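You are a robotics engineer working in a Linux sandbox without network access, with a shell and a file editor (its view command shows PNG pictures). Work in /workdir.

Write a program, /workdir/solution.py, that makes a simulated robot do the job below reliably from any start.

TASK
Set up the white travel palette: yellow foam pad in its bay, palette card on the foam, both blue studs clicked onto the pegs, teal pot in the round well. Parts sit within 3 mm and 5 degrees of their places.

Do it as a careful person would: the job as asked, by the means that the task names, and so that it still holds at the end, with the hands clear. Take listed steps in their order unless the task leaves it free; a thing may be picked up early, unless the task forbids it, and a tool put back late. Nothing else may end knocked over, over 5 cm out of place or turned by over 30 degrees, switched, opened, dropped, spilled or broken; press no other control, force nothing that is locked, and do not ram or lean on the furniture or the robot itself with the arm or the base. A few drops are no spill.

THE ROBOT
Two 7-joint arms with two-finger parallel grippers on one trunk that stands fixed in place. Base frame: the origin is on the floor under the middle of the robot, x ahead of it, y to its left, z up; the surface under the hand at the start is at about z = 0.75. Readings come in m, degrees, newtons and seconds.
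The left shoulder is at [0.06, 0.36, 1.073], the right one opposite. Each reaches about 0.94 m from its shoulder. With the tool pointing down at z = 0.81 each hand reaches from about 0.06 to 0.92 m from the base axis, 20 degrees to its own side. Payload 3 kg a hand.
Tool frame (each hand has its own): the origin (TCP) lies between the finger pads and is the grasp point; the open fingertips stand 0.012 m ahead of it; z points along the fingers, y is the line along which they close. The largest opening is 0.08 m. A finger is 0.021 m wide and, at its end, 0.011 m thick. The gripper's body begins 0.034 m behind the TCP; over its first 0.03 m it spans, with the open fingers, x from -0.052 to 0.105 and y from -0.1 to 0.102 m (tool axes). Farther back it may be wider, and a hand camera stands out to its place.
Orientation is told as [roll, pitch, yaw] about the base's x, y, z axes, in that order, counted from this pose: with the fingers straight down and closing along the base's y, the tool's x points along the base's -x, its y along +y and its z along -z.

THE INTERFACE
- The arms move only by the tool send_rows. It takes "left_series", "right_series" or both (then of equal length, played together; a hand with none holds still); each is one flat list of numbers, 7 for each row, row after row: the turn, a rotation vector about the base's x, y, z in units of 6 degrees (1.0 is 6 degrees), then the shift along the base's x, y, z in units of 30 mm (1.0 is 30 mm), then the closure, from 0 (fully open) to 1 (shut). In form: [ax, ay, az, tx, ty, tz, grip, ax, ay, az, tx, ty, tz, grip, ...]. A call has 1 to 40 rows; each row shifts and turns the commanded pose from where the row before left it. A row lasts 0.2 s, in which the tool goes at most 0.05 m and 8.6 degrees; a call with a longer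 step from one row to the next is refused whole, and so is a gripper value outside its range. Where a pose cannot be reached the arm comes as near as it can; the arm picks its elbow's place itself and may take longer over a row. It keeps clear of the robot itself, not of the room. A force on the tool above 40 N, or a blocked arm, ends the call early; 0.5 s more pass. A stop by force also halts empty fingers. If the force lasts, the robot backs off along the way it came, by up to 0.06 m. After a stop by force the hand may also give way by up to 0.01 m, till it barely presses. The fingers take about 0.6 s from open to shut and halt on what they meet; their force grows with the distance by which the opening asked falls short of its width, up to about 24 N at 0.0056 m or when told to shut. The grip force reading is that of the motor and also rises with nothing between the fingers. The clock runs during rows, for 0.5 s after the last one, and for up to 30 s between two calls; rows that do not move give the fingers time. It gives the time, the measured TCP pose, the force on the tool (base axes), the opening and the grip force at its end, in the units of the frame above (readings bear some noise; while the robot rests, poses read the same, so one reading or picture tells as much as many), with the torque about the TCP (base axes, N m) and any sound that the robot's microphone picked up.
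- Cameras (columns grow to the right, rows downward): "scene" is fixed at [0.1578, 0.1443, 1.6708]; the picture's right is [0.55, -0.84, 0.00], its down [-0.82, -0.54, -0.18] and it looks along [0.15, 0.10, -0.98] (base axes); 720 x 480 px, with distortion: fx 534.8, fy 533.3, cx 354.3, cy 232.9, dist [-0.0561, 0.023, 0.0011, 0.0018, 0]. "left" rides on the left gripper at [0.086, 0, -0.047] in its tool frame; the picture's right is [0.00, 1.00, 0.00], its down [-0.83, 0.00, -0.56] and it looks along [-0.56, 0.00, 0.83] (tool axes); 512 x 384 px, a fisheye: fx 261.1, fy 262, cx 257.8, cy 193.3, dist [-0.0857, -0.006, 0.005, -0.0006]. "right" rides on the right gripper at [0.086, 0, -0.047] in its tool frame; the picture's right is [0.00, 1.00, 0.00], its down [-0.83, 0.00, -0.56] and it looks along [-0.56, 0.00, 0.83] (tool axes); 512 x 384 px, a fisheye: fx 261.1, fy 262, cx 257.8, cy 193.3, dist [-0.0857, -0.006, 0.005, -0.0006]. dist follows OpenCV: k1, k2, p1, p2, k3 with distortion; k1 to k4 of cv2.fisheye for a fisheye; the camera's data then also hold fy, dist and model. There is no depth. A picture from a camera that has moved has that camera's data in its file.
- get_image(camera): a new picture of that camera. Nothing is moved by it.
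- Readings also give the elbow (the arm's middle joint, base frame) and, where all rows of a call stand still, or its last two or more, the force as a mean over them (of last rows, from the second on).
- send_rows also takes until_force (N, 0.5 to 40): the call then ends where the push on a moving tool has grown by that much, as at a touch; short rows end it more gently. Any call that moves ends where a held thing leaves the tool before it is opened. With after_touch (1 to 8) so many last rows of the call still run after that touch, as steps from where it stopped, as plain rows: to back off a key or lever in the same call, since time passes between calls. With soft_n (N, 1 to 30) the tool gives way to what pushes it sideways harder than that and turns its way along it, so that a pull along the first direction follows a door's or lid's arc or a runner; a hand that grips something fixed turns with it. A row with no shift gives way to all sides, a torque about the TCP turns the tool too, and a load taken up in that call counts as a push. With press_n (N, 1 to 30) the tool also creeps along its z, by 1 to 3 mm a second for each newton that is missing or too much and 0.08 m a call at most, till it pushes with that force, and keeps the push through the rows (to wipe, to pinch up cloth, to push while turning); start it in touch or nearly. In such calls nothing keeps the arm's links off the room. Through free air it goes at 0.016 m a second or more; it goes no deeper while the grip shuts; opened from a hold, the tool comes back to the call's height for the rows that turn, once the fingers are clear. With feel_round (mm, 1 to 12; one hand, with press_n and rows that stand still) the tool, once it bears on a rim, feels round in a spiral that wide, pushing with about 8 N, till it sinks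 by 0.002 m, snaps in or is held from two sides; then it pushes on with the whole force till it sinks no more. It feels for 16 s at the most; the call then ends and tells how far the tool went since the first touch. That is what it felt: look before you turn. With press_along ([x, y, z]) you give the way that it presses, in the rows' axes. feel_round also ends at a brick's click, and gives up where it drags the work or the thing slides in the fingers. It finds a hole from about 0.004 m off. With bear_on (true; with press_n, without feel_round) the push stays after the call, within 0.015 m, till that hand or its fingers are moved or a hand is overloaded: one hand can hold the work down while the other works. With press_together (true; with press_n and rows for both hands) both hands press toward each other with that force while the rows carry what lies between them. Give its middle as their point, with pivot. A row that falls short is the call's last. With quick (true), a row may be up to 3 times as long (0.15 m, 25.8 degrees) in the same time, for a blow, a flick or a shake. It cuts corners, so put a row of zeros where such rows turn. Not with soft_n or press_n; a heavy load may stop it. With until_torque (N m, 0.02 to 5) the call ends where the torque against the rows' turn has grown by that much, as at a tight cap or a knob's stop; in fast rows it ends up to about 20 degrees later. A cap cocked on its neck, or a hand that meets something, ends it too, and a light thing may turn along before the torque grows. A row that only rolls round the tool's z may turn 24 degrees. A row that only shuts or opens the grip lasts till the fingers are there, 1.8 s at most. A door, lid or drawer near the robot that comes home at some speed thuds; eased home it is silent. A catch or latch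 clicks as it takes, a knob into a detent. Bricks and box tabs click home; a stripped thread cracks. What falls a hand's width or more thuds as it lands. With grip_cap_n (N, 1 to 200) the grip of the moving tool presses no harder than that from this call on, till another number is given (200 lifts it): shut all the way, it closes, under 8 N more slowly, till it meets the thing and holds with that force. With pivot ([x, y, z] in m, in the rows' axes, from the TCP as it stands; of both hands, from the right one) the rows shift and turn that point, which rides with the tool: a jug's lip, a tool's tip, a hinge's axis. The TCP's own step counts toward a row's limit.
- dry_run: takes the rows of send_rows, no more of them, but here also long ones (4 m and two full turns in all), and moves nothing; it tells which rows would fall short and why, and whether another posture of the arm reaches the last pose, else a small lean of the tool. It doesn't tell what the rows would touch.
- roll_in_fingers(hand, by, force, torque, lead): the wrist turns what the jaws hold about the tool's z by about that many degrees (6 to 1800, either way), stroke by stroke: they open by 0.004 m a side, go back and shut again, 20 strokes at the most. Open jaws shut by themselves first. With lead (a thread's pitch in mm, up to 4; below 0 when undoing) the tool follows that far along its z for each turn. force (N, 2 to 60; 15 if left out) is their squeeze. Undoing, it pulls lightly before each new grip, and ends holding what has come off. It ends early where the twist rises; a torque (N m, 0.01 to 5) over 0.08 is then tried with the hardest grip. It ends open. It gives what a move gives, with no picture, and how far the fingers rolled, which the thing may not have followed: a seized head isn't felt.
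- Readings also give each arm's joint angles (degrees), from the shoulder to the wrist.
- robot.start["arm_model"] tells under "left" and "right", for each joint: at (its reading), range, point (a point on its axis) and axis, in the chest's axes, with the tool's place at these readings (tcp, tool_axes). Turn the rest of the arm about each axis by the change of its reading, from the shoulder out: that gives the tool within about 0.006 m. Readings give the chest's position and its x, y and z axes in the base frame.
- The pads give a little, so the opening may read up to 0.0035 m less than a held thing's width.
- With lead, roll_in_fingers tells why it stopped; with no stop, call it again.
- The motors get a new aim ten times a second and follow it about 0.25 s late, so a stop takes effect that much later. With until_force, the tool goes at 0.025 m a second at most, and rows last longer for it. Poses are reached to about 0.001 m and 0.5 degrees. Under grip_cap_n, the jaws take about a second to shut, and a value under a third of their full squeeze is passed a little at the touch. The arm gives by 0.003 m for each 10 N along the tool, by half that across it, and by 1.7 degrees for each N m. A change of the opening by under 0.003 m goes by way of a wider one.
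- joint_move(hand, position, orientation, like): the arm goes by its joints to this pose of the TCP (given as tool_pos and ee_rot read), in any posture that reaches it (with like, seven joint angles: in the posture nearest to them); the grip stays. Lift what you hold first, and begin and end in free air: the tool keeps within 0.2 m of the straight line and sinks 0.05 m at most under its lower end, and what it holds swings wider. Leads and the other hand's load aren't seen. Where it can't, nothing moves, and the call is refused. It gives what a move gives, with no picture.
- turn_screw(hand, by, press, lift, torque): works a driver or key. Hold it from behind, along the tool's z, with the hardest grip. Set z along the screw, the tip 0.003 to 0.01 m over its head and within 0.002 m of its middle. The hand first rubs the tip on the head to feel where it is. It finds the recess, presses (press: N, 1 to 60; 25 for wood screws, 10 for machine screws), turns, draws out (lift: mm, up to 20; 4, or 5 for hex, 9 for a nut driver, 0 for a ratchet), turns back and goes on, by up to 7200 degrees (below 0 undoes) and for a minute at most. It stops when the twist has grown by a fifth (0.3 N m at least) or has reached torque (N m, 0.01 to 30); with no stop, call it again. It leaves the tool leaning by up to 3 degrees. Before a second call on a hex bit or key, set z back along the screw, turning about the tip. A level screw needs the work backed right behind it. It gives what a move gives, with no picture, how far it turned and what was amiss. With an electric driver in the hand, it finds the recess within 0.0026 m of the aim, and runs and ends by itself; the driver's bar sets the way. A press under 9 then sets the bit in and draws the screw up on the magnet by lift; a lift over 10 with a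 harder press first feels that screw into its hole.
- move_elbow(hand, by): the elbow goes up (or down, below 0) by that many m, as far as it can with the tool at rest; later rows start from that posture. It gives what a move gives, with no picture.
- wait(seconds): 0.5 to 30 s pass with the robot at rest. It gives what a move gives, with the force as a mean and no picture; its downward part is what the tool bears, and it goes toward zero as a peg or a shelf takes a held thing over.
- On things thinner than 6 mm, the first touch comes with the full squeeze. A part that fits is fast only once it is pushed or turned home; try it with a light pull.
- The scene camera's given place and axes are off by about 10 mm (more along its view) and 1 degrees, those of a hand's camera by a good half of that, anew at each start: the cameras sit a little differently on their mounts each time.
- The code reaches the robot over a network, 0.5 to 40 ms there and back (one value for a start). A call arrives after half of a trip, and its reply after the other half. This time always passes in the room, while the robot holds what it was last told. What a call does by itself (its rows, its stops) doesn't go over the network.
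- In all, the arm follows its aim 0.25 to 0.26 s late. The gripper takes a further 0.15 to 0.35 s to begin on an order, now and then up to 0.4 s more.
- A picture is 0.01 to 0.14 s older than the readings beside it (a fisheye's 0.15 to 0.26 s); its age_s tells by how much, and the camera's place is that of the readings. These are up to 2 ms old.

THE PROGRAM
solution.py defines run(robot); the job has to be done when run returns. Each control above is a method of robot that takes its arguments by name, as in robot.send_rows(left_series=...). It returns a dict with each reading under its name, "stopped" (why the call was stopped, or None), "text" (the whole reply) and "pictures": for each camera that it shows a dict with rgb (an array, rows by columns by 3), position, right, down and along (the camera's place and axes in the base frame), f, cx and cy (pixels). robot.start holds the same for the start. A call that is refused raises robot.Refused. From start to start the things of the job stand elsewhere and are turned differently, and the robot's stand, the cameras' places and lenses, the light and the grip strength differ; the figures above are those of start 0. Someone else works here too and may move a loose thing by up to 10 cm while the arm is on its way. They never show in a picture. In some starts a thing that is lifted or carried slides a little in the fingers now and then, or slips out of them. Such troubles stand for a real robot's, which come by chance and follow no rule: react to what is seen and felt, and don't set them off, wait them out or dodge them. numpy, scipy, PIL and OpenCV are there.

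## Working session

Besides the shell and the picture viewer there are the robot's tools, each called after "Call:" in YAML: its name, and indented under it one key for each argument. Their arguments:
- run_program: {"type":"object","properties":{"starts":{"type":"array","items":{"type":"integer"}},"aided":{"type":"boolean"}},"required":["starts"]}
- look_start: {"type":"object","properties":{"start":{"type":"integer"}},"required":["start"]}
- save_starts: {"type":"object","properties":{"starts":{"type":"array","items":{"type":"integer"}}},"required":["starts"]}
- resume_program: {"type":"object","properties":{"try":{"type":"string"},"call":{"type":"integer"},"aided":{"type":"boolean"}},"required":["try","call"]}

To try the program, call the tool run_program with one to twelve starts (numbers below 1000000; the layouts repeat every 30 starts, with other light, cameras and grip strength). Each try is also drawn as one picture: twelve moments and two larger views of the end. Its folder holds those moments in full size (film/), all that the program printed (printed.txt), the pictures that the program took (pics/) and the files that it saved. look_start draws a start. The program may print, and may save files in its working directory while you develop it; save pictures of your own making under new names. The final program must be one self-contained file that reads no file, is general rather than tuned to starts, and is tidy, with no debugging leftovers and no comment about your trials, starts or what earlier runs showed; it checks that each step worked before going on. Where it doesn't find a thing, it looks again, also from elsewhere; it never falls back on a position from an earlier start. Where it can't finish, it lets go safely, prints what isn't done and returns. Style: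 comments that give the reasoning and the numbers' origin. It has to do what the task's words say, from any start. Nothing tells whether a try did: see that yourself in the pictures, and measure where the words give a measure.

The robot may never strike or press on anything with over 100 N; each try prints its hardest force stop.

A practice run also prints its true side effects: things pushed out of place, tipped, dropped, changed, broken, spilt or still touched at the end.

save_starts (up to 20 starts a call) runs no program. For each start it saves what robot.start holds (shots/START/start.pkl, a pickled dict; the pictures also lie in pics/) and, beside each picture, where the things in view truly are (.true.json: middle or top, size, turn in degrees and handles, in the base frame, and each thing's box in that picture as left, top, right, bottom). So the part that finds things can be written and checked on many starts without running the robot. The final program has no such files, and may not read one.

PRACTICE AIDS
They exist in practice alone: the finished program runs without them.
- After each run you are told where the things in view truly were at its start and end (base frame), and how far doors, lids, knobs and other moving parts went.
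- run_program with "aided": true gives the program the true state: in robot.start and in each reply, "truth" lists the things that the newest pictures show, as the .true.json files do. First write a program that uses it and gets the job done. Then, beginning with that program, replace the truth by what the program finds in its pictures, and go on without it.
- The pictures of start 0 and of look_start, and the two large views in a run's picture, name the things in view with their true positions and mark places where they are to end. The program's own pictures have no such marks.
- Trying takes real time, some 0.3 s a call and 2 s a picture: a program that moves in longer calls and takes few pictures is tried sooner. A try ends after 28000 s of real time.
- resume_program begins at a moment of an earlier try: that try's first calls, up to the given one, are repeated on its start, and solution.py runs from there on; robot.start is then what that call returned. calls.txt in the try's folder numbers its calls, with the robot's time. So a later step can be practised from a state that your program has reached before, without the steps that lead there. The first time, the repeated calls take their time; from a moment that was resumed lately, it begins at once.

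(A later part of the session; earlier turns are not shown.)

```bash
cd /workdir && ls -la . src dev runs && cat src/10_base.py && cat dev/build.sh
```

```text
.:
total 52
drwxr-xr-x  9 agent agent  4096 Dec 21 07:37 .
drwxr-xr-x 22 root  root   4096 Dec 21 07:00 ..
drwxr-xr-x  2 agent agent  4096 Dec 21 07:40 __pycache__
drwxr-xr-x  2 agent agent  4096 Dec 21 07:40 dev
drwxr-xr-x  2 agent agent  4096 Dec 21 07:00 pics
drwxr-xr-x 24 agent agent  4096 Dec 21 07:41 runs
drwxr-xr-x 42 agent agent  4096 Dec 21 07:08 shots
-rw-r--r--  1 agent agent 10215 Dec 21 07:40 solution.py
drwxr-xr-x  2 agent agent  4096 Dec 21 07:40 src
drwxr-xr-x  3 agent agent  4096 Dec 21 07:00 start0

dev:
total 16468
drwxr-xr-x 2 agent agent    4096 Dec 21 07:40 .
drwxr-xr-x 9 agent agent    4096 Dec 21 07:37 ..
-rwxr-xr-x 1 agent agent      92 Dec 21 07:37 build.sh
-rw-r--r-- 1 agent agent    1618 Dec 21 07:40 c1.py
-rw-r--r-- 1 agent agent     272 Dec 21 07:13 cal4.npy
-rw-r--r-- 1 agent agent    1075 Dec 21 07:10 e1.py
-rw-r--r-- 1 agent agent    1663 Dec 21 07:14 e2.py
-rw-r--r-- 1 agent agent    1533 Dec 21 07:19 e3.py
-rw-r--r-- 1 agent agent    2474 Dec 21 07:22 e4.py
-rw-r--r-- 1 agent agent     760 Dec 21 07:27 e5.py
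-rw-r--r-- 1 agent agent    1586 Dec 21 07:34 e6.py
-rw-r--r-- 1 agent agent    1201 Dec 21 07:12 geo0.py
-rw-r--r-- 1 agent agent    1675 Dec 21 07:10 lib0.py
-rw-r--r-- 1 agent agent     931 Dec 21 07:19 lib1.py
-rw-r--r-- 1 agent agent 2785023 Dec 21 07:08 m0.png
-rw-r--r-- 1 agent agent 2829338 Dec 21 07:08 m1.png
-rw-r--r-- 1 agent agent 2760872 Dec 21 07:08 m2.png
-rw-r--r-- 1 agent agent 2746723 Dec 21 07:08 m3.png
-rw-r--r-- 1 agent agent 2744364 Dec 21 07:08 m4.png
-rw-r--r-- 1 agent agent     438 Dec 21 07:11 mont.py
-rw-r--r-- 1 agent agent     524 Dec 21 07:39 sheet.py
-rw-r--r-- 1 agent agent    1067 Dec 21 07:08 survey.py
-rw-r--r-- 1 agent agent     837 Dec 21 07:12 t1.py
-rw-r--r-- 1 agent agent    3932 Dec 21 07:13 t2.py
-rw-r--r-- 1 agent agent     784 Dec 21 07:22 t3.py
-rw-r--r-- 1 agent agent 2902564 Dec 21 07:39 v.png

runs:
total 96
drwxr-xr-x 24 agent agent 4096 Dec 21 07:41 .
drwxr-xr-x  9 agent agent 4096 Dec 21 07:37 ..
drwxr-xr-x  3 agent agent 4096 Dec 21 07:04 002_start1
drwxr-xr-x  4 agent agent 4096 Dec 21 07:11 004_start4
drwxr-xr-x  4 agent agent 4096 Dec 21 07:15 005_start4
drwxr-xr-x  4 agent agent 4096 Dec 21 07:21 006_start4
drwxr-xr-x  4 agent agent 4096 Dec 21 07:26 007_start20
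drwxr-xr-x  4 agent agent 4096 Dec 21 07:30 008_start20
drwxr-xr-x  4 agent agent 4096 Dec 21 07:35 009_start18
drwxr-xr-x  4 agent agent 4096 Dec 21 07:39 010_start0
drwxr-xr-x  4 agent agent 4096 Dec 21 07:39 010_start1
drwxr-xr-x  4 agent agent 4096 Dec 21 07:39 010_start29
drwxr-xr-x  4 agent agent 4096 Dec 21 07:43 011_start32
drwxr-xr-x  4 agent agent 4096 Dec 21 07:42 011_start33
drwxr-xr-x  4 agent agent 4096 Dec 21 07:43 011_start36
drwxr-xr-x  4 agent agent 4096 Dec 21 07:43 011_start37
drwxr-xr-x  4 agent agent 4096 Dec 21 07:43 011_start39
drwxr-xr-x  4 agent agent 4096 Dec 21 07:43 011_start42
drwxr-xr-x  4 agent agent 4096 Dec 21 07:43 011_start43
drwxr-xr-x  4 agent agent 4096 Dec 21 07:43 011_start45
drwxr-xr-x  4 agent agent 4096 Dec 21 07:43 011_start52
drwxr-xr-x  4 agent agent 4096 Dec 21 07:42 011_start54
drwxr-xr-x  4 agent agent 4096 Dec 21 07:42 011_start56
drwxr-xr-x  4 agent agent 4096 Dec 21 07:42 011_start57

src:
total 20
drwxr-xr-x 2 agent agent 4096 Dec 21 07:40 .
drwxr-xr-x 9 agent agent 4096 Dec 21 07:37 ..
-rw-r--r-- 1 agent agent 8597 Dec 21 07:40 10_base.py
import numpy as np
import cv2
from scipy.optimize import least_squares
from scipy.spatial.transform import Rotation as Rot

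MM = 0.001
UP = np.array([0.0, 0.0, 1.0])
FLAT = np.array([1.0, 1.0, 0.0])
DOWN = np.diag([-1.0, 1.0, -1.0])       # tool axes at roll = pitch = yaw = 0

# The robot, from its description.
BENCH = 0.75                            # nominal height of the bench top
SHOULDER = np.array([0.06, 0.36, 1.073])
TIP = 12 * MM                           # fingertips ahead of the TCP
OPEN = 80 * MM
EYE = np.array([0.086, 0.0, -0.047])    # hand camera in the tool frame
EYE_AXES = np.array([[0, 1, 0], [-0.827, 0, -0.562], [-0.562, 0, 0.827]]).T
CRUISE = BENCH + 0.08                   # TCP height at which the tips clear all in the work area


# ---------------------------------------------------------------- geometry

def unit(v):
    return v / np.maximum(np.linalg.norm(v, axis=-1, keepdims=True), 1e-12)


def turn(axis, degrees):
    return Rot.from_rotvec(np.radians(degrees) * np.asarray(axis, float)).as_matrix()


def along(degrees):
    return np.array([np.cos(np.radians(degrees)), np.sin(np.radians(degrees)), 0.0])


def bearing(v):
    return np.degrees(np.arctan2(v[1], v[0]))


def wrap(degrees, period=360.0):
    return (degrees + period / 2) % period - period / 2


def slope(v):
    """Angle between a direction and the vertical."""
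    return np.degrees(np.arccos(np.clip(abs(v[2]), 0, 1)))


def upright(yaw):
    """Tool axes with the fingers straight down; the camera looks toward `yaw`."""
    return turn(UP, yaw) @ DOWN


def leaning(p, R, degrees):
    """R tipped so that the fingers point away from the shoulder, which adds reach at p."""
    return turn(np.cross(unit((p - SHOULDER) * FLAT), UP), degrees) @ R


def yaw_and_lean(p, R):
    """Split tool axes into a yaw and a lean (rotation vector).

    The last joint reads yaw minus the arm's bearing and runs from -209 to 119 degrees,
    so the yaw is unwrapped about the middle of that range."""
    axis = np.cross(UP, -R[:, 2])
    lean = unit(axis) * np.arctan2(np.linalg.norm(axis), -R[2, 2])
    yaw = bearing((Rot.from_rotvec(-lean).as_matrix() @ R @ DOWN)[:, 0])
    middle = bearing(p - SHOULDER) - 45
    return middle + wrap(yaw - middle), lean


def stretch(p, R):
    """Distance from the shoulder to the wrist, which by the arm model lies 0.21 m behind
    the TCP and 0.088 m off the tool's axis."""
    w = p - 0.2104 * R[:, 2] - SHOULDER
    axial = w @ R[:, 2]
    return np.hypot(axial, np.linalg.norm(w - axial * R[:, 2]) - 0.088)


def reachable(p, R, near=0.215, far=0.706):
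    """The elbow is straight at a stretch of 0.719 m and fully bent at 0.213 m."""
    twist = yaw_and_lean(p, R)[0] - bearing(p - SHOULDER)
    return near < stretch(p, R) < far and -200 < twist < 110


# ---------------------------------------------------------------- the arm

class Arm:
    """The left arm. Rows count from the commanded pose, which is tracked here as the aim."""

    def __init__(self, robot):
        self.robot = robot
        self.read(robot.start)
        self.aim_p, self.aim_R = self.p, self.R
        self.closure = 0.0
        self.sounds = []

    def read(self, reply):
        self.p = np.array(reply["left_tool_pos"])
        self.R = Rot.from_euler("xyz", reply["left_ee_rot"], degrees=True).as_matrix() @ DOWN
        self.width = reply["left_grip_width"]
        self.force = np.array(reply["left_force"])
        self.stopped = reply["stopped"]

    def play(self, poses, **options):
        """Run through absolute poses, one row each. False if the robot stopped on the way."""
        for first in range(0, len(poses), 40):
            rows, lag = [], self.aim_p - self.p
            for p, R in poses[first:first + 40]:
                twist = Rot.from_matrix(R @ self.aim_R.T).as_rotvec(degrees=True)
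                rows += [*twist / 6, *(p - self.aim_p) / 0.03, self.closure]
                self.aim_p, self.aim_R = p, R
            reply = self.robot.send_rows(left_series=[float(v) for v in rows], **options)
            self.read(reply)
            self.sounds.append(str(reply.get("heard", "")))
            if self.stopped or np.linalg.norm(self.aim_p - self.p) > 12 * MM:
                # After a stop or a row out of reach the robot aims at where the tool got.
                self.aim_p, self.aim_R = self.p + lag * FLAT * (np.linalg.norm(lag) < 3 * MM), self.R
                return False
        return True

    def path(self, p, R, step, start=None):
        """Poses along a line, eased in and out, turning the way the last joint allows."""
        p0, R0 = start or (self.aim_p, self.aim_R)
        (yaw0, lean0), (yaw1, lean1) = yaw_and_lean(p0, R0), yaw_and_lean(p, R)
        angle = abs(yaw1 - yaw0) + np.degrees(np.linalg.norm(lean1 - lean0))
        # Easing peaks at 1.57 times the mean step; a row may turn 8.6 degrees.
        count = int(np.ceil(1.57 * max(np.linalg.norm(p - p0) / step, angle / 8.4, 0.1)))
        shares = 0.5 - 0.5 * np.cos(np.pi * np.arange(1, count + 1) / count)
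        return [(p0 + s * (p - p0), Rot.from_rotvec(lean0 + s * (lean1 - lean0)).as_matrix()
                 @ upright(yaw0 + s * (yaw1 - yaw0))) for s in shares]

    def move(self, p, R=None, step=0.045, **options):
        return self.play(self.path(p, self.aim_R if R is None else R, step), **options)

    def travel(self, p, R, height=CRUISE, step=0.045):
        """Up to a safe height, across and down; ends with a still row for a sharp picture."""
        stops = [(p, R)]
        if p[2] < height:
            stops.insert(0, (p * FLAT + height * UP, R))
        if self.aim_p[2] < height:
            stops.insert(0, (self.aim_p * FLAT + height * UP, self.aim_R))
        poses = [(self.aim_p, self.aim_R)]
        for stop in stops:
            poses += self.path(*stop, step, start=poses[-1])
        return self.play(poses[1:] + poses[-1:])

    def settle(self, p, R, within=0.4 * MM):
        """Every move ends about 1 mm off, so correct by the readings till it is right."""
        for _ in range(8):
            miss = p - self.p
            twist = Rot.from_matrix(R @ self.R.T).as_rotvec()
            if np.linalg.norm(miss * [1, 1, 0.5]) < within and np.linalg.norm(twist) < np.radians(0.25):
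                break
            self.move(self.aim_p + 0.65 * miss, Rot.from_rotvec(0.8 * twist).as_matrix() @ self.aim_R)
        return np.linalg.norm(p - self.p) < 2 * MM

    def touch(self, shift, force=3.0, step=2 * MM):
        """Shift slowly till something pushes back with that force; True if it did."""
        count = int(np.ceil(np.linalg.norm(shift) / step))
        poses = [(self.aim_p + shift * k / count, self.aim_R) for k in range(1, count + 1)]
        return not self.play(poses, until_force=force)

    def jaws(self, width, **options):
        self.closure = float(np.clip(1 - width / OPEN, 0, 1))
        self.play([(self.aim_p, self.aim_R)] * 2, **options)


def park_right_arm(robot):
    """One arm does the job; the other waits in front of its own shoulder, out of the way."""
    shift = np.array([0.42, -0.40, 1.05]) - robot.start["right_tool_pos"]
    count = int(np.linalg.norm(shift) / 0.04) + 1
    robot.send_rows(right_series=[0.0, 0.0, 0.0, *map(float, shift / count / 0.03), 0.0] * count)


def viewpoint(target, yaw, distance, slant=23.0):
    """A tool pose from which the camera sees the target from about that distance, looking
    toward `yaw` at `slant` from the vertical. Where that is out of reach, the tool leans,
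    shifts or rises as little as will do. None if nothing does."""
    outward = unit((target - SHOULDER) * FLAT)
    wish = target + distance * (np.cos(np.radians(slant)) * UP - np.sin(np.radians(slant)) * along(yaw))
    options = [(abs(lean) / 12 + abs(shift) / 0.02 + rise / 0.02, lean, shift, rise)
               for lean in (0, 10, 20, 30, -10, -20)
               for shift in (0, -0.02, -0.04, -0.06, -0.09, -0.12, -0.16, 0.02, 0.04, 0.07, 0.1)
               for rise in (0, 0.02, 0.05, 0.09)]
    for _, lean, shift, rise in sorted(options):
        R = leaning(target, upright(yaw), lean)
        eye = wish + shift * outward + rise * UP
        p = eye - R @ EYE
        x, y, z = (target - eye) @ R @ EYE_AXES
        # The picture's top edge is 44 degrees off its axis, the fingers begin 17 below it.
        in_sight = -21 < np.degrees(np.arctan2(y, z)) < 6 and abs(np.degrees(np.arctan2(x, z))) < 30
        if in_sight and p[2] > CRUISE - 0.01 + abs(lean) * 0.0008 and reachable(p, R, 0.235, 0.70):
            return p, R
    return None

#!/bin/bash
cd /workdir; cat src/*.py "$@" > solution.py; python3 -m py_compile solution.py
```

```bash
cd /workdir && cat dev/c1.py dev/geo0.py dev/t2.py dev/sheet.py dev/mont.py
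```

```text
import pickle
def run(robot):
    arm=Arm(robot); park_right_arm(robot)
    out=[]
    seen={}
    def note(tr):
        for t in tr:
            k=t['name']
            if 'stud' in k:
                k='stud0' if 'stud0' not in seen or np.linalg.norm(np.array(seen['stud0']['centre'])-t['centre'])<0.01 else 'stud1'
            seen[k]=t
    note(robot.start['truth'])
    def snap(tag,pose):
        if pose is None: print('no view',tag); return
        ok=arm.travel(*pose)
        e=np.linalg.norm(arm.p-pose[0])
        if not ok or e>0.006: print('miss',tag,round(e,4),round(stretch(*pose),3),arm.stopped)
        r=robot.get_image(camera='left'); note(r['truth'])
        out.append(dict(tag=tag,pic=r['pictures']['left'],p=arm.p,R=arm.R,truth=r['truth']))
    for x in (0.40,0.60):
        snap('search',(np.array([x,0.17,1.03]),turn([0,1,0],10)@upright(0)))
    c=np.array(seen['travel palette']['centre']); az=bearing(c-SHOULDER)
    for rel in (70,0,-80,-170):
        snap('palette',viewpoint(c,az+rel,0.17))
    for dy,rel in ((-0.12,-170),(0.08,-170),(0.28,-170)):
        t=c+[0.11,dy,0]; snap('survey',viewpoint(t,bearing(t-SHOULDER)+rel,0.30,14) or viewpoint(t,bearing(t-SHOULDER),0.30,20))
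    for name,rels in (('yellow foam pad',(-180,-70,50)),('palette card',(50,-70,-180)),('stud0',(-180,-70)),('stud1',(-70,-180)),('teal water pot',(-180,-70,50))):
        if name not in seen: print('unseen',name); continue
        t=np.array(seen[name]['centre'])
        for rel in rels: snap(name,viewpoint(t,bearing(t-SHOULDER)+rel,0.15))
    pickle.dump(dict(views=out,seen=seen),open('data.pkl','wb'))
import numpy as np, cv2, pickle, json
from scipy.spatial.transform import Rotation as Rot
from scipy.optimize import least_squares
from scipy.ndimage import map_coordinates, gaussian_filter
def camR(p):
    M=np.array([p['right'],p['down'],p['along']],float).T
    u,_,vt=np.linalg.svd(M); return u@vt
def proj(p,X,d=np.zeros(6)):
    R=camR(p); t=np.array(p['position'])+R@d[:3]; R=R@Rot.from_rotvec(d[3:]).as_matrix()
    c=(X-t)@R
    k=p['dist']
    if p['model']=='fisheye':
        r=np.hypot(c[...,0],c[...,1])+1e-12; th=np.arctan2(r,c[...,2]); t2=th*th
        s=th*(1+t2*(k[0]+t2*(k[1]+t2*(k[2]+t2*k[3]))))/r
        x,y=c[...,0]*s,c[...,1]*s
    else:
        a,b=c[...,0]/c[...,2],c[...,1]/c[...,2]; r2=a*a+b*b; f=1+r2*(k[0]+r2*(k[1]+r2*k[4]))
        x=a*f+2*k[2]*a*b+k[3]*(r2+2*a*a); y=b*f+k[2]*(r2+2*b*b)+2*k[3]*a*b
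    return np.stack([p['f']*x+p['cx'],p['fy']*y+p['cy']],-1)
def ortho(p,c,yaw,z,w,h,res,d=np.zeros(6)):
    u,v=np.meshgrid(np.arange(-w/2,w/2,res),-np.arange(-h/2,h/2,res))
    cs,sn=np.cos(yaw),np.sin(yaw)
    X=np.stack([c[0]+u*cs-v*sn,c[1]+u*sn+v*cs,0*u+z],-1)
    uv=proj(p,X,d).astype(np.float32)
    return cv2.remap(p['rgb'],uv[...,0],uv[...,1],cv2.INTER_CUBIC)
import sys; sys.path.insert(0,'dev')
from geo0 import *
S=pickle.load(open('runs/004_start4/shots.pkl','rb'))
P=[s[1]['pictures']['left'] for s in S]
G=[gaussian_filter(p['rgb'].astype(float).mean(2),0.6) for p in P]
names='x y yaw h b0 b1 bv db uw rw dw bias'.split()
x=np.r_[0.363,0.104,np.radians(-82),0.014,-0.086,0.031,0.0285,0.007,0.0765,0.0175,0.01,0,np.zeros(6)]
def edges(x):
    _,_,_,h,b0,b1,bv,db,uw,rw,dw,_=x[:12]
    E=[]  # name, pts, outward horizontal normal
    s=np.linspace(0.06,0.94,24)[:,None]
    def rect(n,u0,u1,v,z):
        c=np.array([[u0,-v,z],[u1,-v,z],[u1,v,z],[u0,v,z]])
        for i,nn in enumerate([(0,-1,0),(1,0,0),(0,1,0),(-1,0,0)]):
            E.append((n,c[i]*(1-s)+c[(i+1)%4]*s,np.tile(nn,(len(s),1)).astype(float)))
    rect('top',-.102,.102,.037,h); rect('bot',-.102,.102,.037,0); rect('bay',b0,b1,bv,h); rect('bayb',b0,b1,bv,h-db)
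    a=np.linspace(0,2*np.pi,40,endpoint=False); n=np.c_[np.cos(a),np.sin(a),0*a]
    E.append(('well',n*rw+[uw,0,h],n)); E.append(('wellb',n*rw+[uw,0,h-dw],n))
    nm=np.concatenate([[e[0]]*len(e[1]) for e in E]); X=np.vstack([e[1] for e in E]); N=np.vstack([e[2] for e in E])
    R=Rot.from_euler('z',x[2]).as_matrix()
    return nm,X@R.T+[x[0],x[1],0.75],N@R.T
def measure(x,reach,use):
    nm,X,N=edges(x); out=[]
    for k,p in enumerate(P):
        T=np.cross([0,0,1],N)
        a=proj(p,X,x[12:]); t=proj(p,X+T*1e-4,x[12:])-a; t/=np.linalg.norm(t,axis=1)[:,None]
        n=np.c_[t[:,1],-t[:,0]]; o=proj(p,X+N*1e-4,x[12:])-a; n*=np.sign((n*o).sum(1))[:,None]
        v=p['position']-X; v/=np.linalg.norm(v,axis=1)[:,None]; f=(v*N).sum(1)
        ok=((nm=='top')&(f<0))|((nm=='bot')&(f>0.05))|(np.isin(nm,['bay','well'])&(f<-0.25))|(np.isin(nm,['bayb','wellb'])&(f<-0.35))|(np.isin(nm,['bay','well'])&(f>0.05))
        ok&=np.isin(nm,use)&(a[:,1]<260)&(a[:,0]>15)&(a[:,0]<497)
        pol=np.where(np.isin(nm,['top','bot','bayb','wellb']),-1,1)
        s=np.arange(-reach,reach+.01,.25)
        q=a[:,None]+n[:,None]*s[None,:,None]
        I=sum(map_coordinates(G[k],[(q+t[:,None]*j)[...,1],(q+t[:,None]*j)[...,0]],order=3) for j in (-1,0,1))/3
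        g=np.gradient(I,axis=1)*pol[:,None]*4
        j=g.argmax(1); ok&=(j>0)&(j<len(s)-1)&(g.max(1)>5); j=np.clip(j,1,len(s)-2); i=np.arange(len(j))
        dd=(g[i,j-1]-g[i,j+1])/(2*(g[i,j-1]-2*g[i,j]+g[i,j+1])-1e-9)
        m=a+n*(s[j]+dd*.25)[:,None]
        out.append((ok,m,n,pol))
    return out
for reach,use,free in [(25,['top','bot'],[0,1,2]+list(range(12,18)))]*2+[(6,['top','bot'],[0,1,2,3]+list(range(12,18)))]*2+[(5,['top','bot','bay','well'],[0,1,2,3,4,5,6,8,9]+list(range(12,18)))]*2+[(3,['top','bot','bay','well','bayb','wellb'],list(range(18)))]*4:
    M=measure(x,reach,use)
    def res(z,raw=False):
        y=x.copy(); y[free]=z; nm,X,N=edges(y)
        r=[(((proj(p,X,y[12:])-m)*n).sum(1)-pol*y[11])[ok] for p,(ok,m,n,pol) in zip(P,M)]
        if raw: return r,[nm[m[0]] for m in M]
        return np.r_[np.concatenate(r),y[12:15]/0.02,y[15:]/0.03]
    s=least_squares(res,x[free],loss='soft_l1',f_scale=0.3,x_scale='jac'); x[free]=s.x
r,n=res(s.x,True)
print([ (round(np.median(abs(a)),2),len(a)) for a in r]); r=np.concatenate(r); n=np.concatenate(n)
for k in set(n): print(k,(n==k).sum(),np.median(r[n==k]).round(2),np.median(abs(r[n==k])).round(2))
print(dict(zip(names,(x[:12]*1000).round(2).tolist())),np.degrees(x[2]),x[12:15]*1000,np.degrees(x[15:]))
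np.save('dev/cal4.npy',x)
out=[]
for i in [2,5,6,3]:
    row=[]
    for u in (-0.092,0.039):
      for z in (x[3],0.023):
        c=x[:2]+u*np.array([np.cos(x[2]),np.sin(x[2])])
        o=ortho(P[i],c,x[2],0.75+z,0.024,0.024,0.0001,x[12:])
        for t in range(0,240,20): cv2.line(o,(t,0),(t,8),(255,0,0))
        cv2.drawMarker(o,(120,120),(255,0,0),cv2.MARKER_CROSS,10); cv2.circle(o,(120,120),35,(0,255,0))
        row.append(o[:240,:240])
    out.append(np.hstack(row))
cv2.imwrite('dev/v.png',np.vstack(out)[...,::-1])
import sys,pickle,numpy as np,cv2
d=pickle.load(open(sys.argv[1],'rb'))['views']; sc=float(sys.argv[2]); cols=int(sys.argv[3])
idx=[int(a) for a in sys.argv[4:]] or range(len(d))
ims=[]
for i in idx:
    im=cv2.resize(d[i]['pic']['rgb'],None,fx=sc,fy=sc,interpolation=cv2.INTER_AREA); cv2.putText(im,f"{i} {d[i].get('tag','')}",(3,12),0,0.4,(255,0,0)); ims.append(im)
while len(ims)%cols: ims.append(ims[0]*0)
cv2.imwrite('/workdir/dev/v.png',np.vstack([np.hstack(ims[i:i+cols]) for i in range(0,len(ims),cols)])[...,::-1])
import sys
from PIL import Image, ImageDraw
out=sys.argv[1]; cols=int(sys.argv[2]); sc=float(sys.argv[3]); fs=sys.argv[4:]
ims=[Image.open(f).convert('RGB') for f in fs]
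w=int(512*sc);h=int(384*sc)
M=Image.new('RGB',(w*cols,h*((len(ims)+cols-1)//cols)))
for i,im in enumerate(ims):
    im=im.resize((w,h),Image.BICUBIC); ImageDraw.Draw(im).text((3,3),fs[i].split('/')[-1],fill=(255,0,0)); M.paste(im,((i%cols)*w,(i//cols)*h))
M.save(out)
```

```bash
cd /workdir && cat runs/011_*/printed.txt | head -30; python3 dev/sheet.py runs/011_start33/data.pkl 0.7 5; python3 -c "
import pickle
d=pickle.load(open('runs/011_start33/data.pkl','rb'))
for k,v in d['seen'].items(): print(k,v)
"
```

```text
travel palette {'name': 'travel palette', 'centre': [0.65, 0.108, 0.761], 'size': [0.204, 0.074, 0.023], 'yaw': -85.0, 'tilt': 0, 'foot_top_z': [0.75, 0.773]}
yellow foam pad {'name': 'yellow foam pad', 'centre': [0.872, 0.176, 0.764], 'size': [0.115, 0.055, 0.006], 'yaw': -79.0, 'tilt': 7, 'foot_top_z': [0.757, 0.77]}
palette card {'name': 'palette card', 'centre': [0.846, 0.202, 0.758], 'size': [0.114, 0.054, 0.001], 'yaw': -151.0, 'tilt': 7, 'foot_top_z': [0.75, 0.766]}
teal water pot {'name': 'teal water pot', 'centre': [0.786, 0.031, 0.765], 'size': [0.032, 0.032, 0.03], 'yaw': 33.0, 'tilt': 0, 'foot_top_z': [0.75, 0.78]}
stud0 {'name': 'blue press stud', 'centre': [0.807, 0.304, 0.757], 'size': [0.024, 0.024, 0.014], 'yaw': 50.0, 'tilt': 0, 'foot_top_z': [0.75, 0.764]}
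stud1 {'name': 'blue press stud', 'centre': [0.743, 0.187, 0.757], 'size': [0.024, 0.024, 0.014], 'yaw': 2.0, 'tilt': 0, 'foot_top_z': [0.75, 0.764]}
pad rest {'name': 'pad rest', 'centre': [0.7, 0.342, 0.757], 'size': [0.08, 0.124, 0.014], 'yaw': -90.0, 'tilt': 0, 'foot_top_z': [0.75, 0.764]}
round battlement {'name': 'round battlement', 'centre': [0.49, 0.578, 0.749], 'size': [0.045, 0.045, 0.019], 'yaw': 0.0, 'tilt': 0, 'foot_top_z': [0.74, 0.759]}
blue capped turret {'name': 'blue capped turret', 'centre': [0.414, 0.64, 0.761], 'size': [0.023, 0.023, 0.042], 'yaw': 0.0, 'tilt': 0, 'foot_top_z': [0.74, 0.782]}
model altar {'name': 'model altar', 'centre': [0.915, 0.04, 0.766], 'size': [0.05, 0.05, 0.026], 'yaw': -118.0, 'tilt': 0, 'foot_top_z': [0.753, 0.779]}
model barrel {'name': 'model barrel', 'centre': [0.878, -0.062, 0.77], 'size': [0.032, 0.032, 0.034], 'yaw': -90.0, 'tilt': 0, 'foot_top_z': [0.753, 0.786]}
work mat {'name': 'work mat', 'centre': [0.945, -0.04, 0.751], 'size': [0.27, 0.2, 0.003], 'yaw': -90.0, 'tilt': 0, 'foot_top_z': [0.75, 0.753]}
model tower {'name': 'model tower', 'centre': [1.005, 0.055, 0.788], 'size': [0.05, 0.05, 0.07], 'yaw': -90.0, 'tilt': 0, 'foot_top_z': [0.753, 0.822]}
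model wall {'name': 'model wall', 'centre': [0.975, -0.038, 0.77], 'size': [0.062, 0.026, 0.034], 'yaw': -66.0, 'tilt': 0, 'foot_top_z': [0.753, 0.787]}
model crate {'name': 'model crate', 'centre': [0.9, -0.135, 0.767], 'size': [0.04, 0.04, 0.028], 'yaw': -78.0, 'tilt': 0, 'foot_top_z': [0.753, 0.78]}
top desk drawer unit drawer {'name': 'top desk drawer unit drawer', 'centre': [0.748, 0.26, 0.537], 'handles': [[0.59, 0.26, 0.552]], 'moves': 'slides', 'axis': [-1.0, 0.0, 0.0], 'now': 0.0, 'shut_open': [0.0, 0.315]}
palette lid {'name': 'palette lid', 'centre': [0.977, 0.312, 0.756], 'size': [0.308, 0.212, 0.012], 'yaw': -84.0, 'tilt': 0, 'foot_top_z': [0.75, 0.762]}
model pillar {'name': 'model pillar', 'centre': [1.01, -0.125, 0.779], 'size': [0.032, 0.032, 0.052], 'yaw': -65.0, 'tilt': 0, 'foot_top_z': [0.753, 0.804]}
bottle cap {'name': 'bottle cap', 'centre': [0.895, -0.315, 0.808], 'size': [0.02, 0.02, 0.028], 'yaw': -82.0, 'tilt': 0, 'foot_top_z': [0.794, 0.822]}
light flesh paint bottle {'name': 'light flesh paint bottle', 'centre': [0.895, -0.315, 0.784], 'size': [0.021, 0.021, 0.068], 'yaw': -82.0, 'tilt': 0, 'foot_top_z': [0.75, 0.818]}
second desk drawer unit drawer {'name': 'second desk drawer unit drawer', 'centre': [0.748, 0.26, 0.441], 'handles': [[0.59, 0.26, 0.456]], 'moves': 'slides', 'axis': [-1.0, 0.0, 0.0], 'now': 0.0, 'shut_open': [0.0, 0.315]}
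```

View /workdir/dev/v.png

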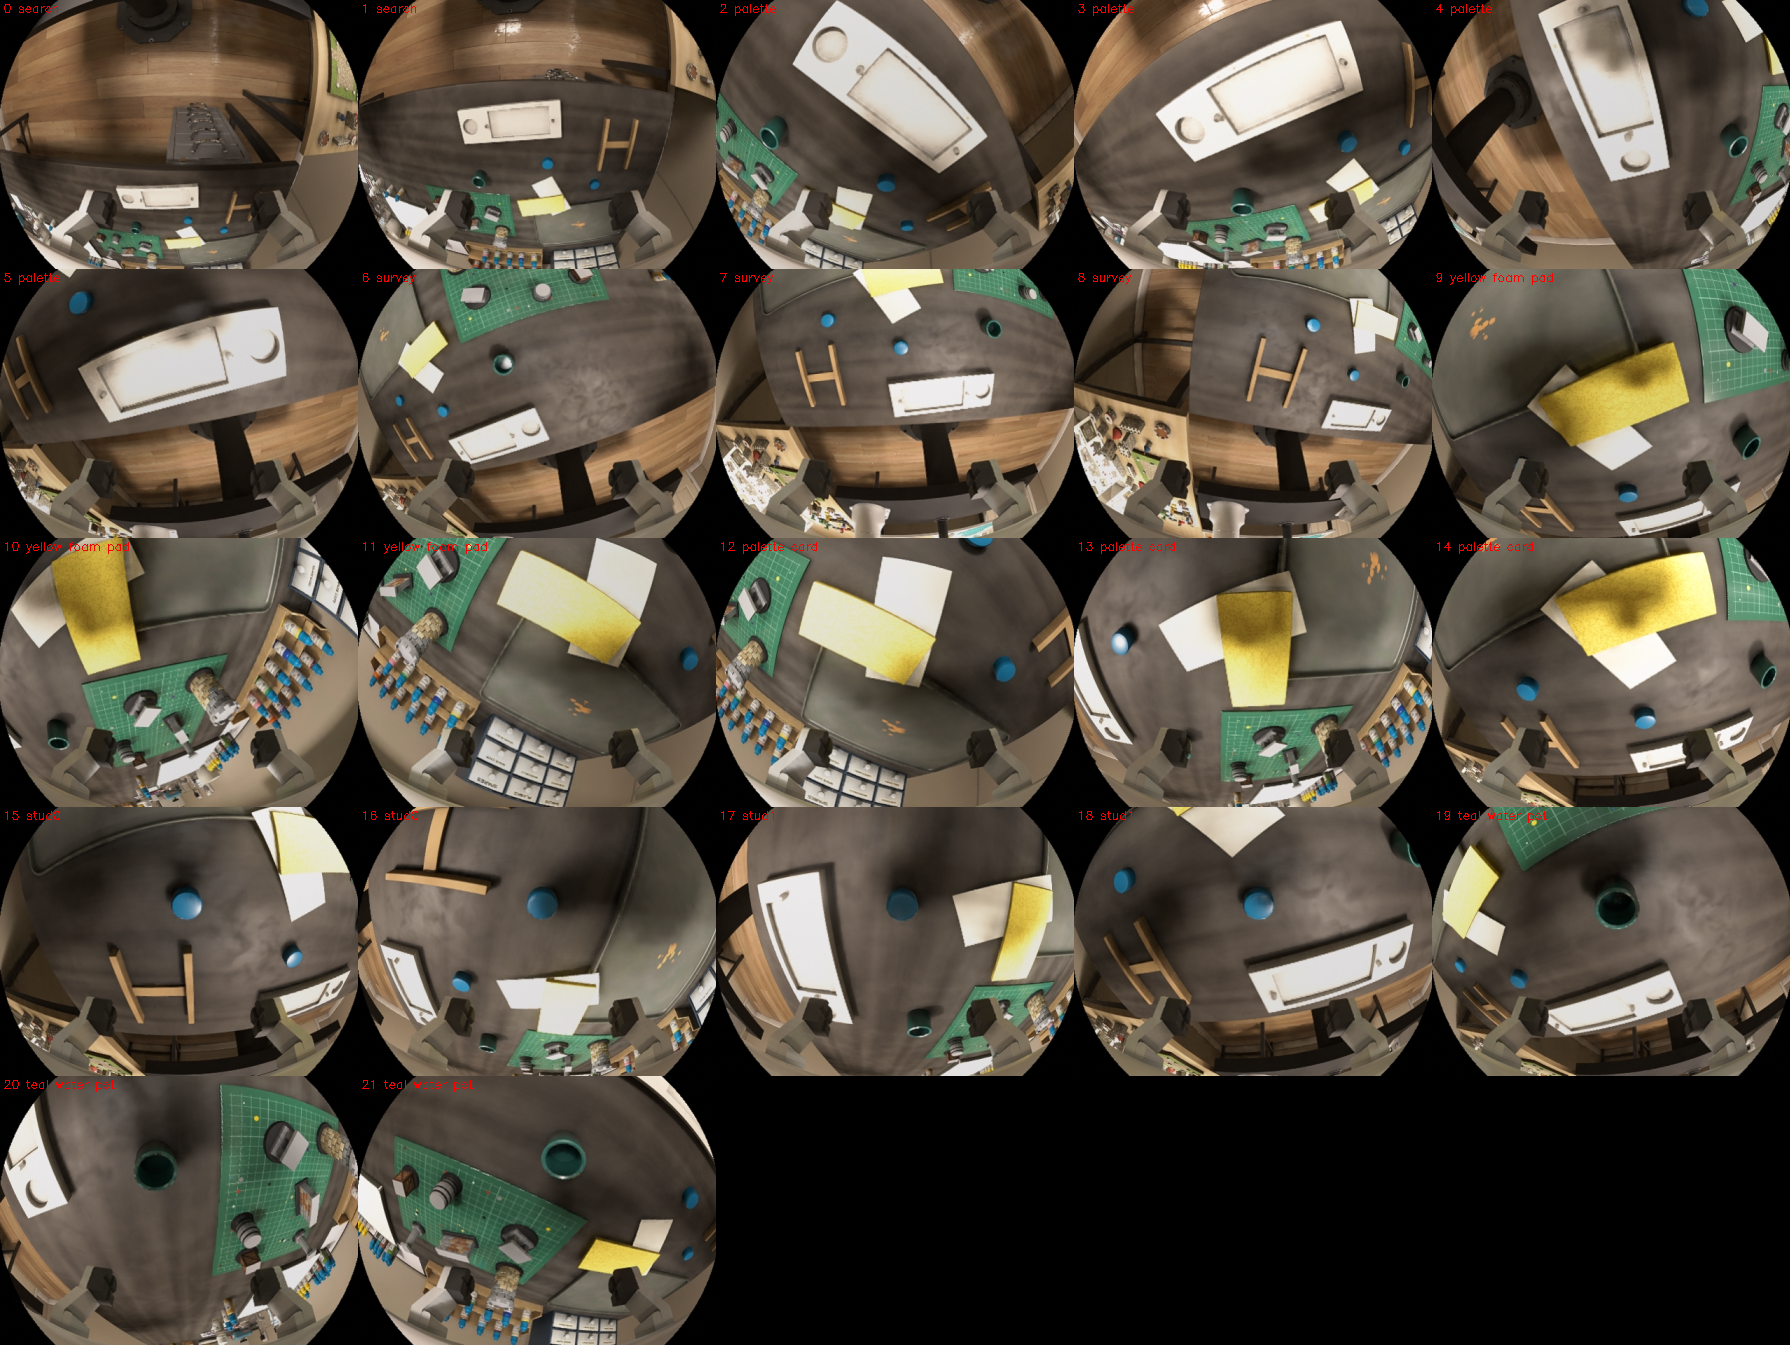

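```bash
cd /workdir && cat > dev/across.py <<'E'
import sys,pickle,glob,numpy as np,cv2
sc=float(sys.argv[1]); cols=int(sys.argv[2]); idx=[int(a) for a in sys.argv[3:]]
ims=[]
for f in sorted(glob.glob('runs/01[01]_start*/data.pkl')):
    d=pickle.load(open(f,'rb'))['views']
    for i in idx:
        im=cv2.resize(d[i]['pic']['rgb'],None,fx=sc,fy=sc,interpolation=cv2.INTER_AREA); cv2.putText(im,f"{f.split('start')[1].split('/')[0]}:{i}",(3,12),0,0.4,(255,0,0)); ims.append(im)
while len(ims)%cols: ims.append(ims[0]*0)
cv2.imwrite('/workdir/dev/v.png',np.vstack([np.hstack(ims[i:i+cols]) for i in range(0,len(ims),cols)])[...,::-1])
E
python3 dev/across.py 0.75 5 7
```

```text
(no output)
```

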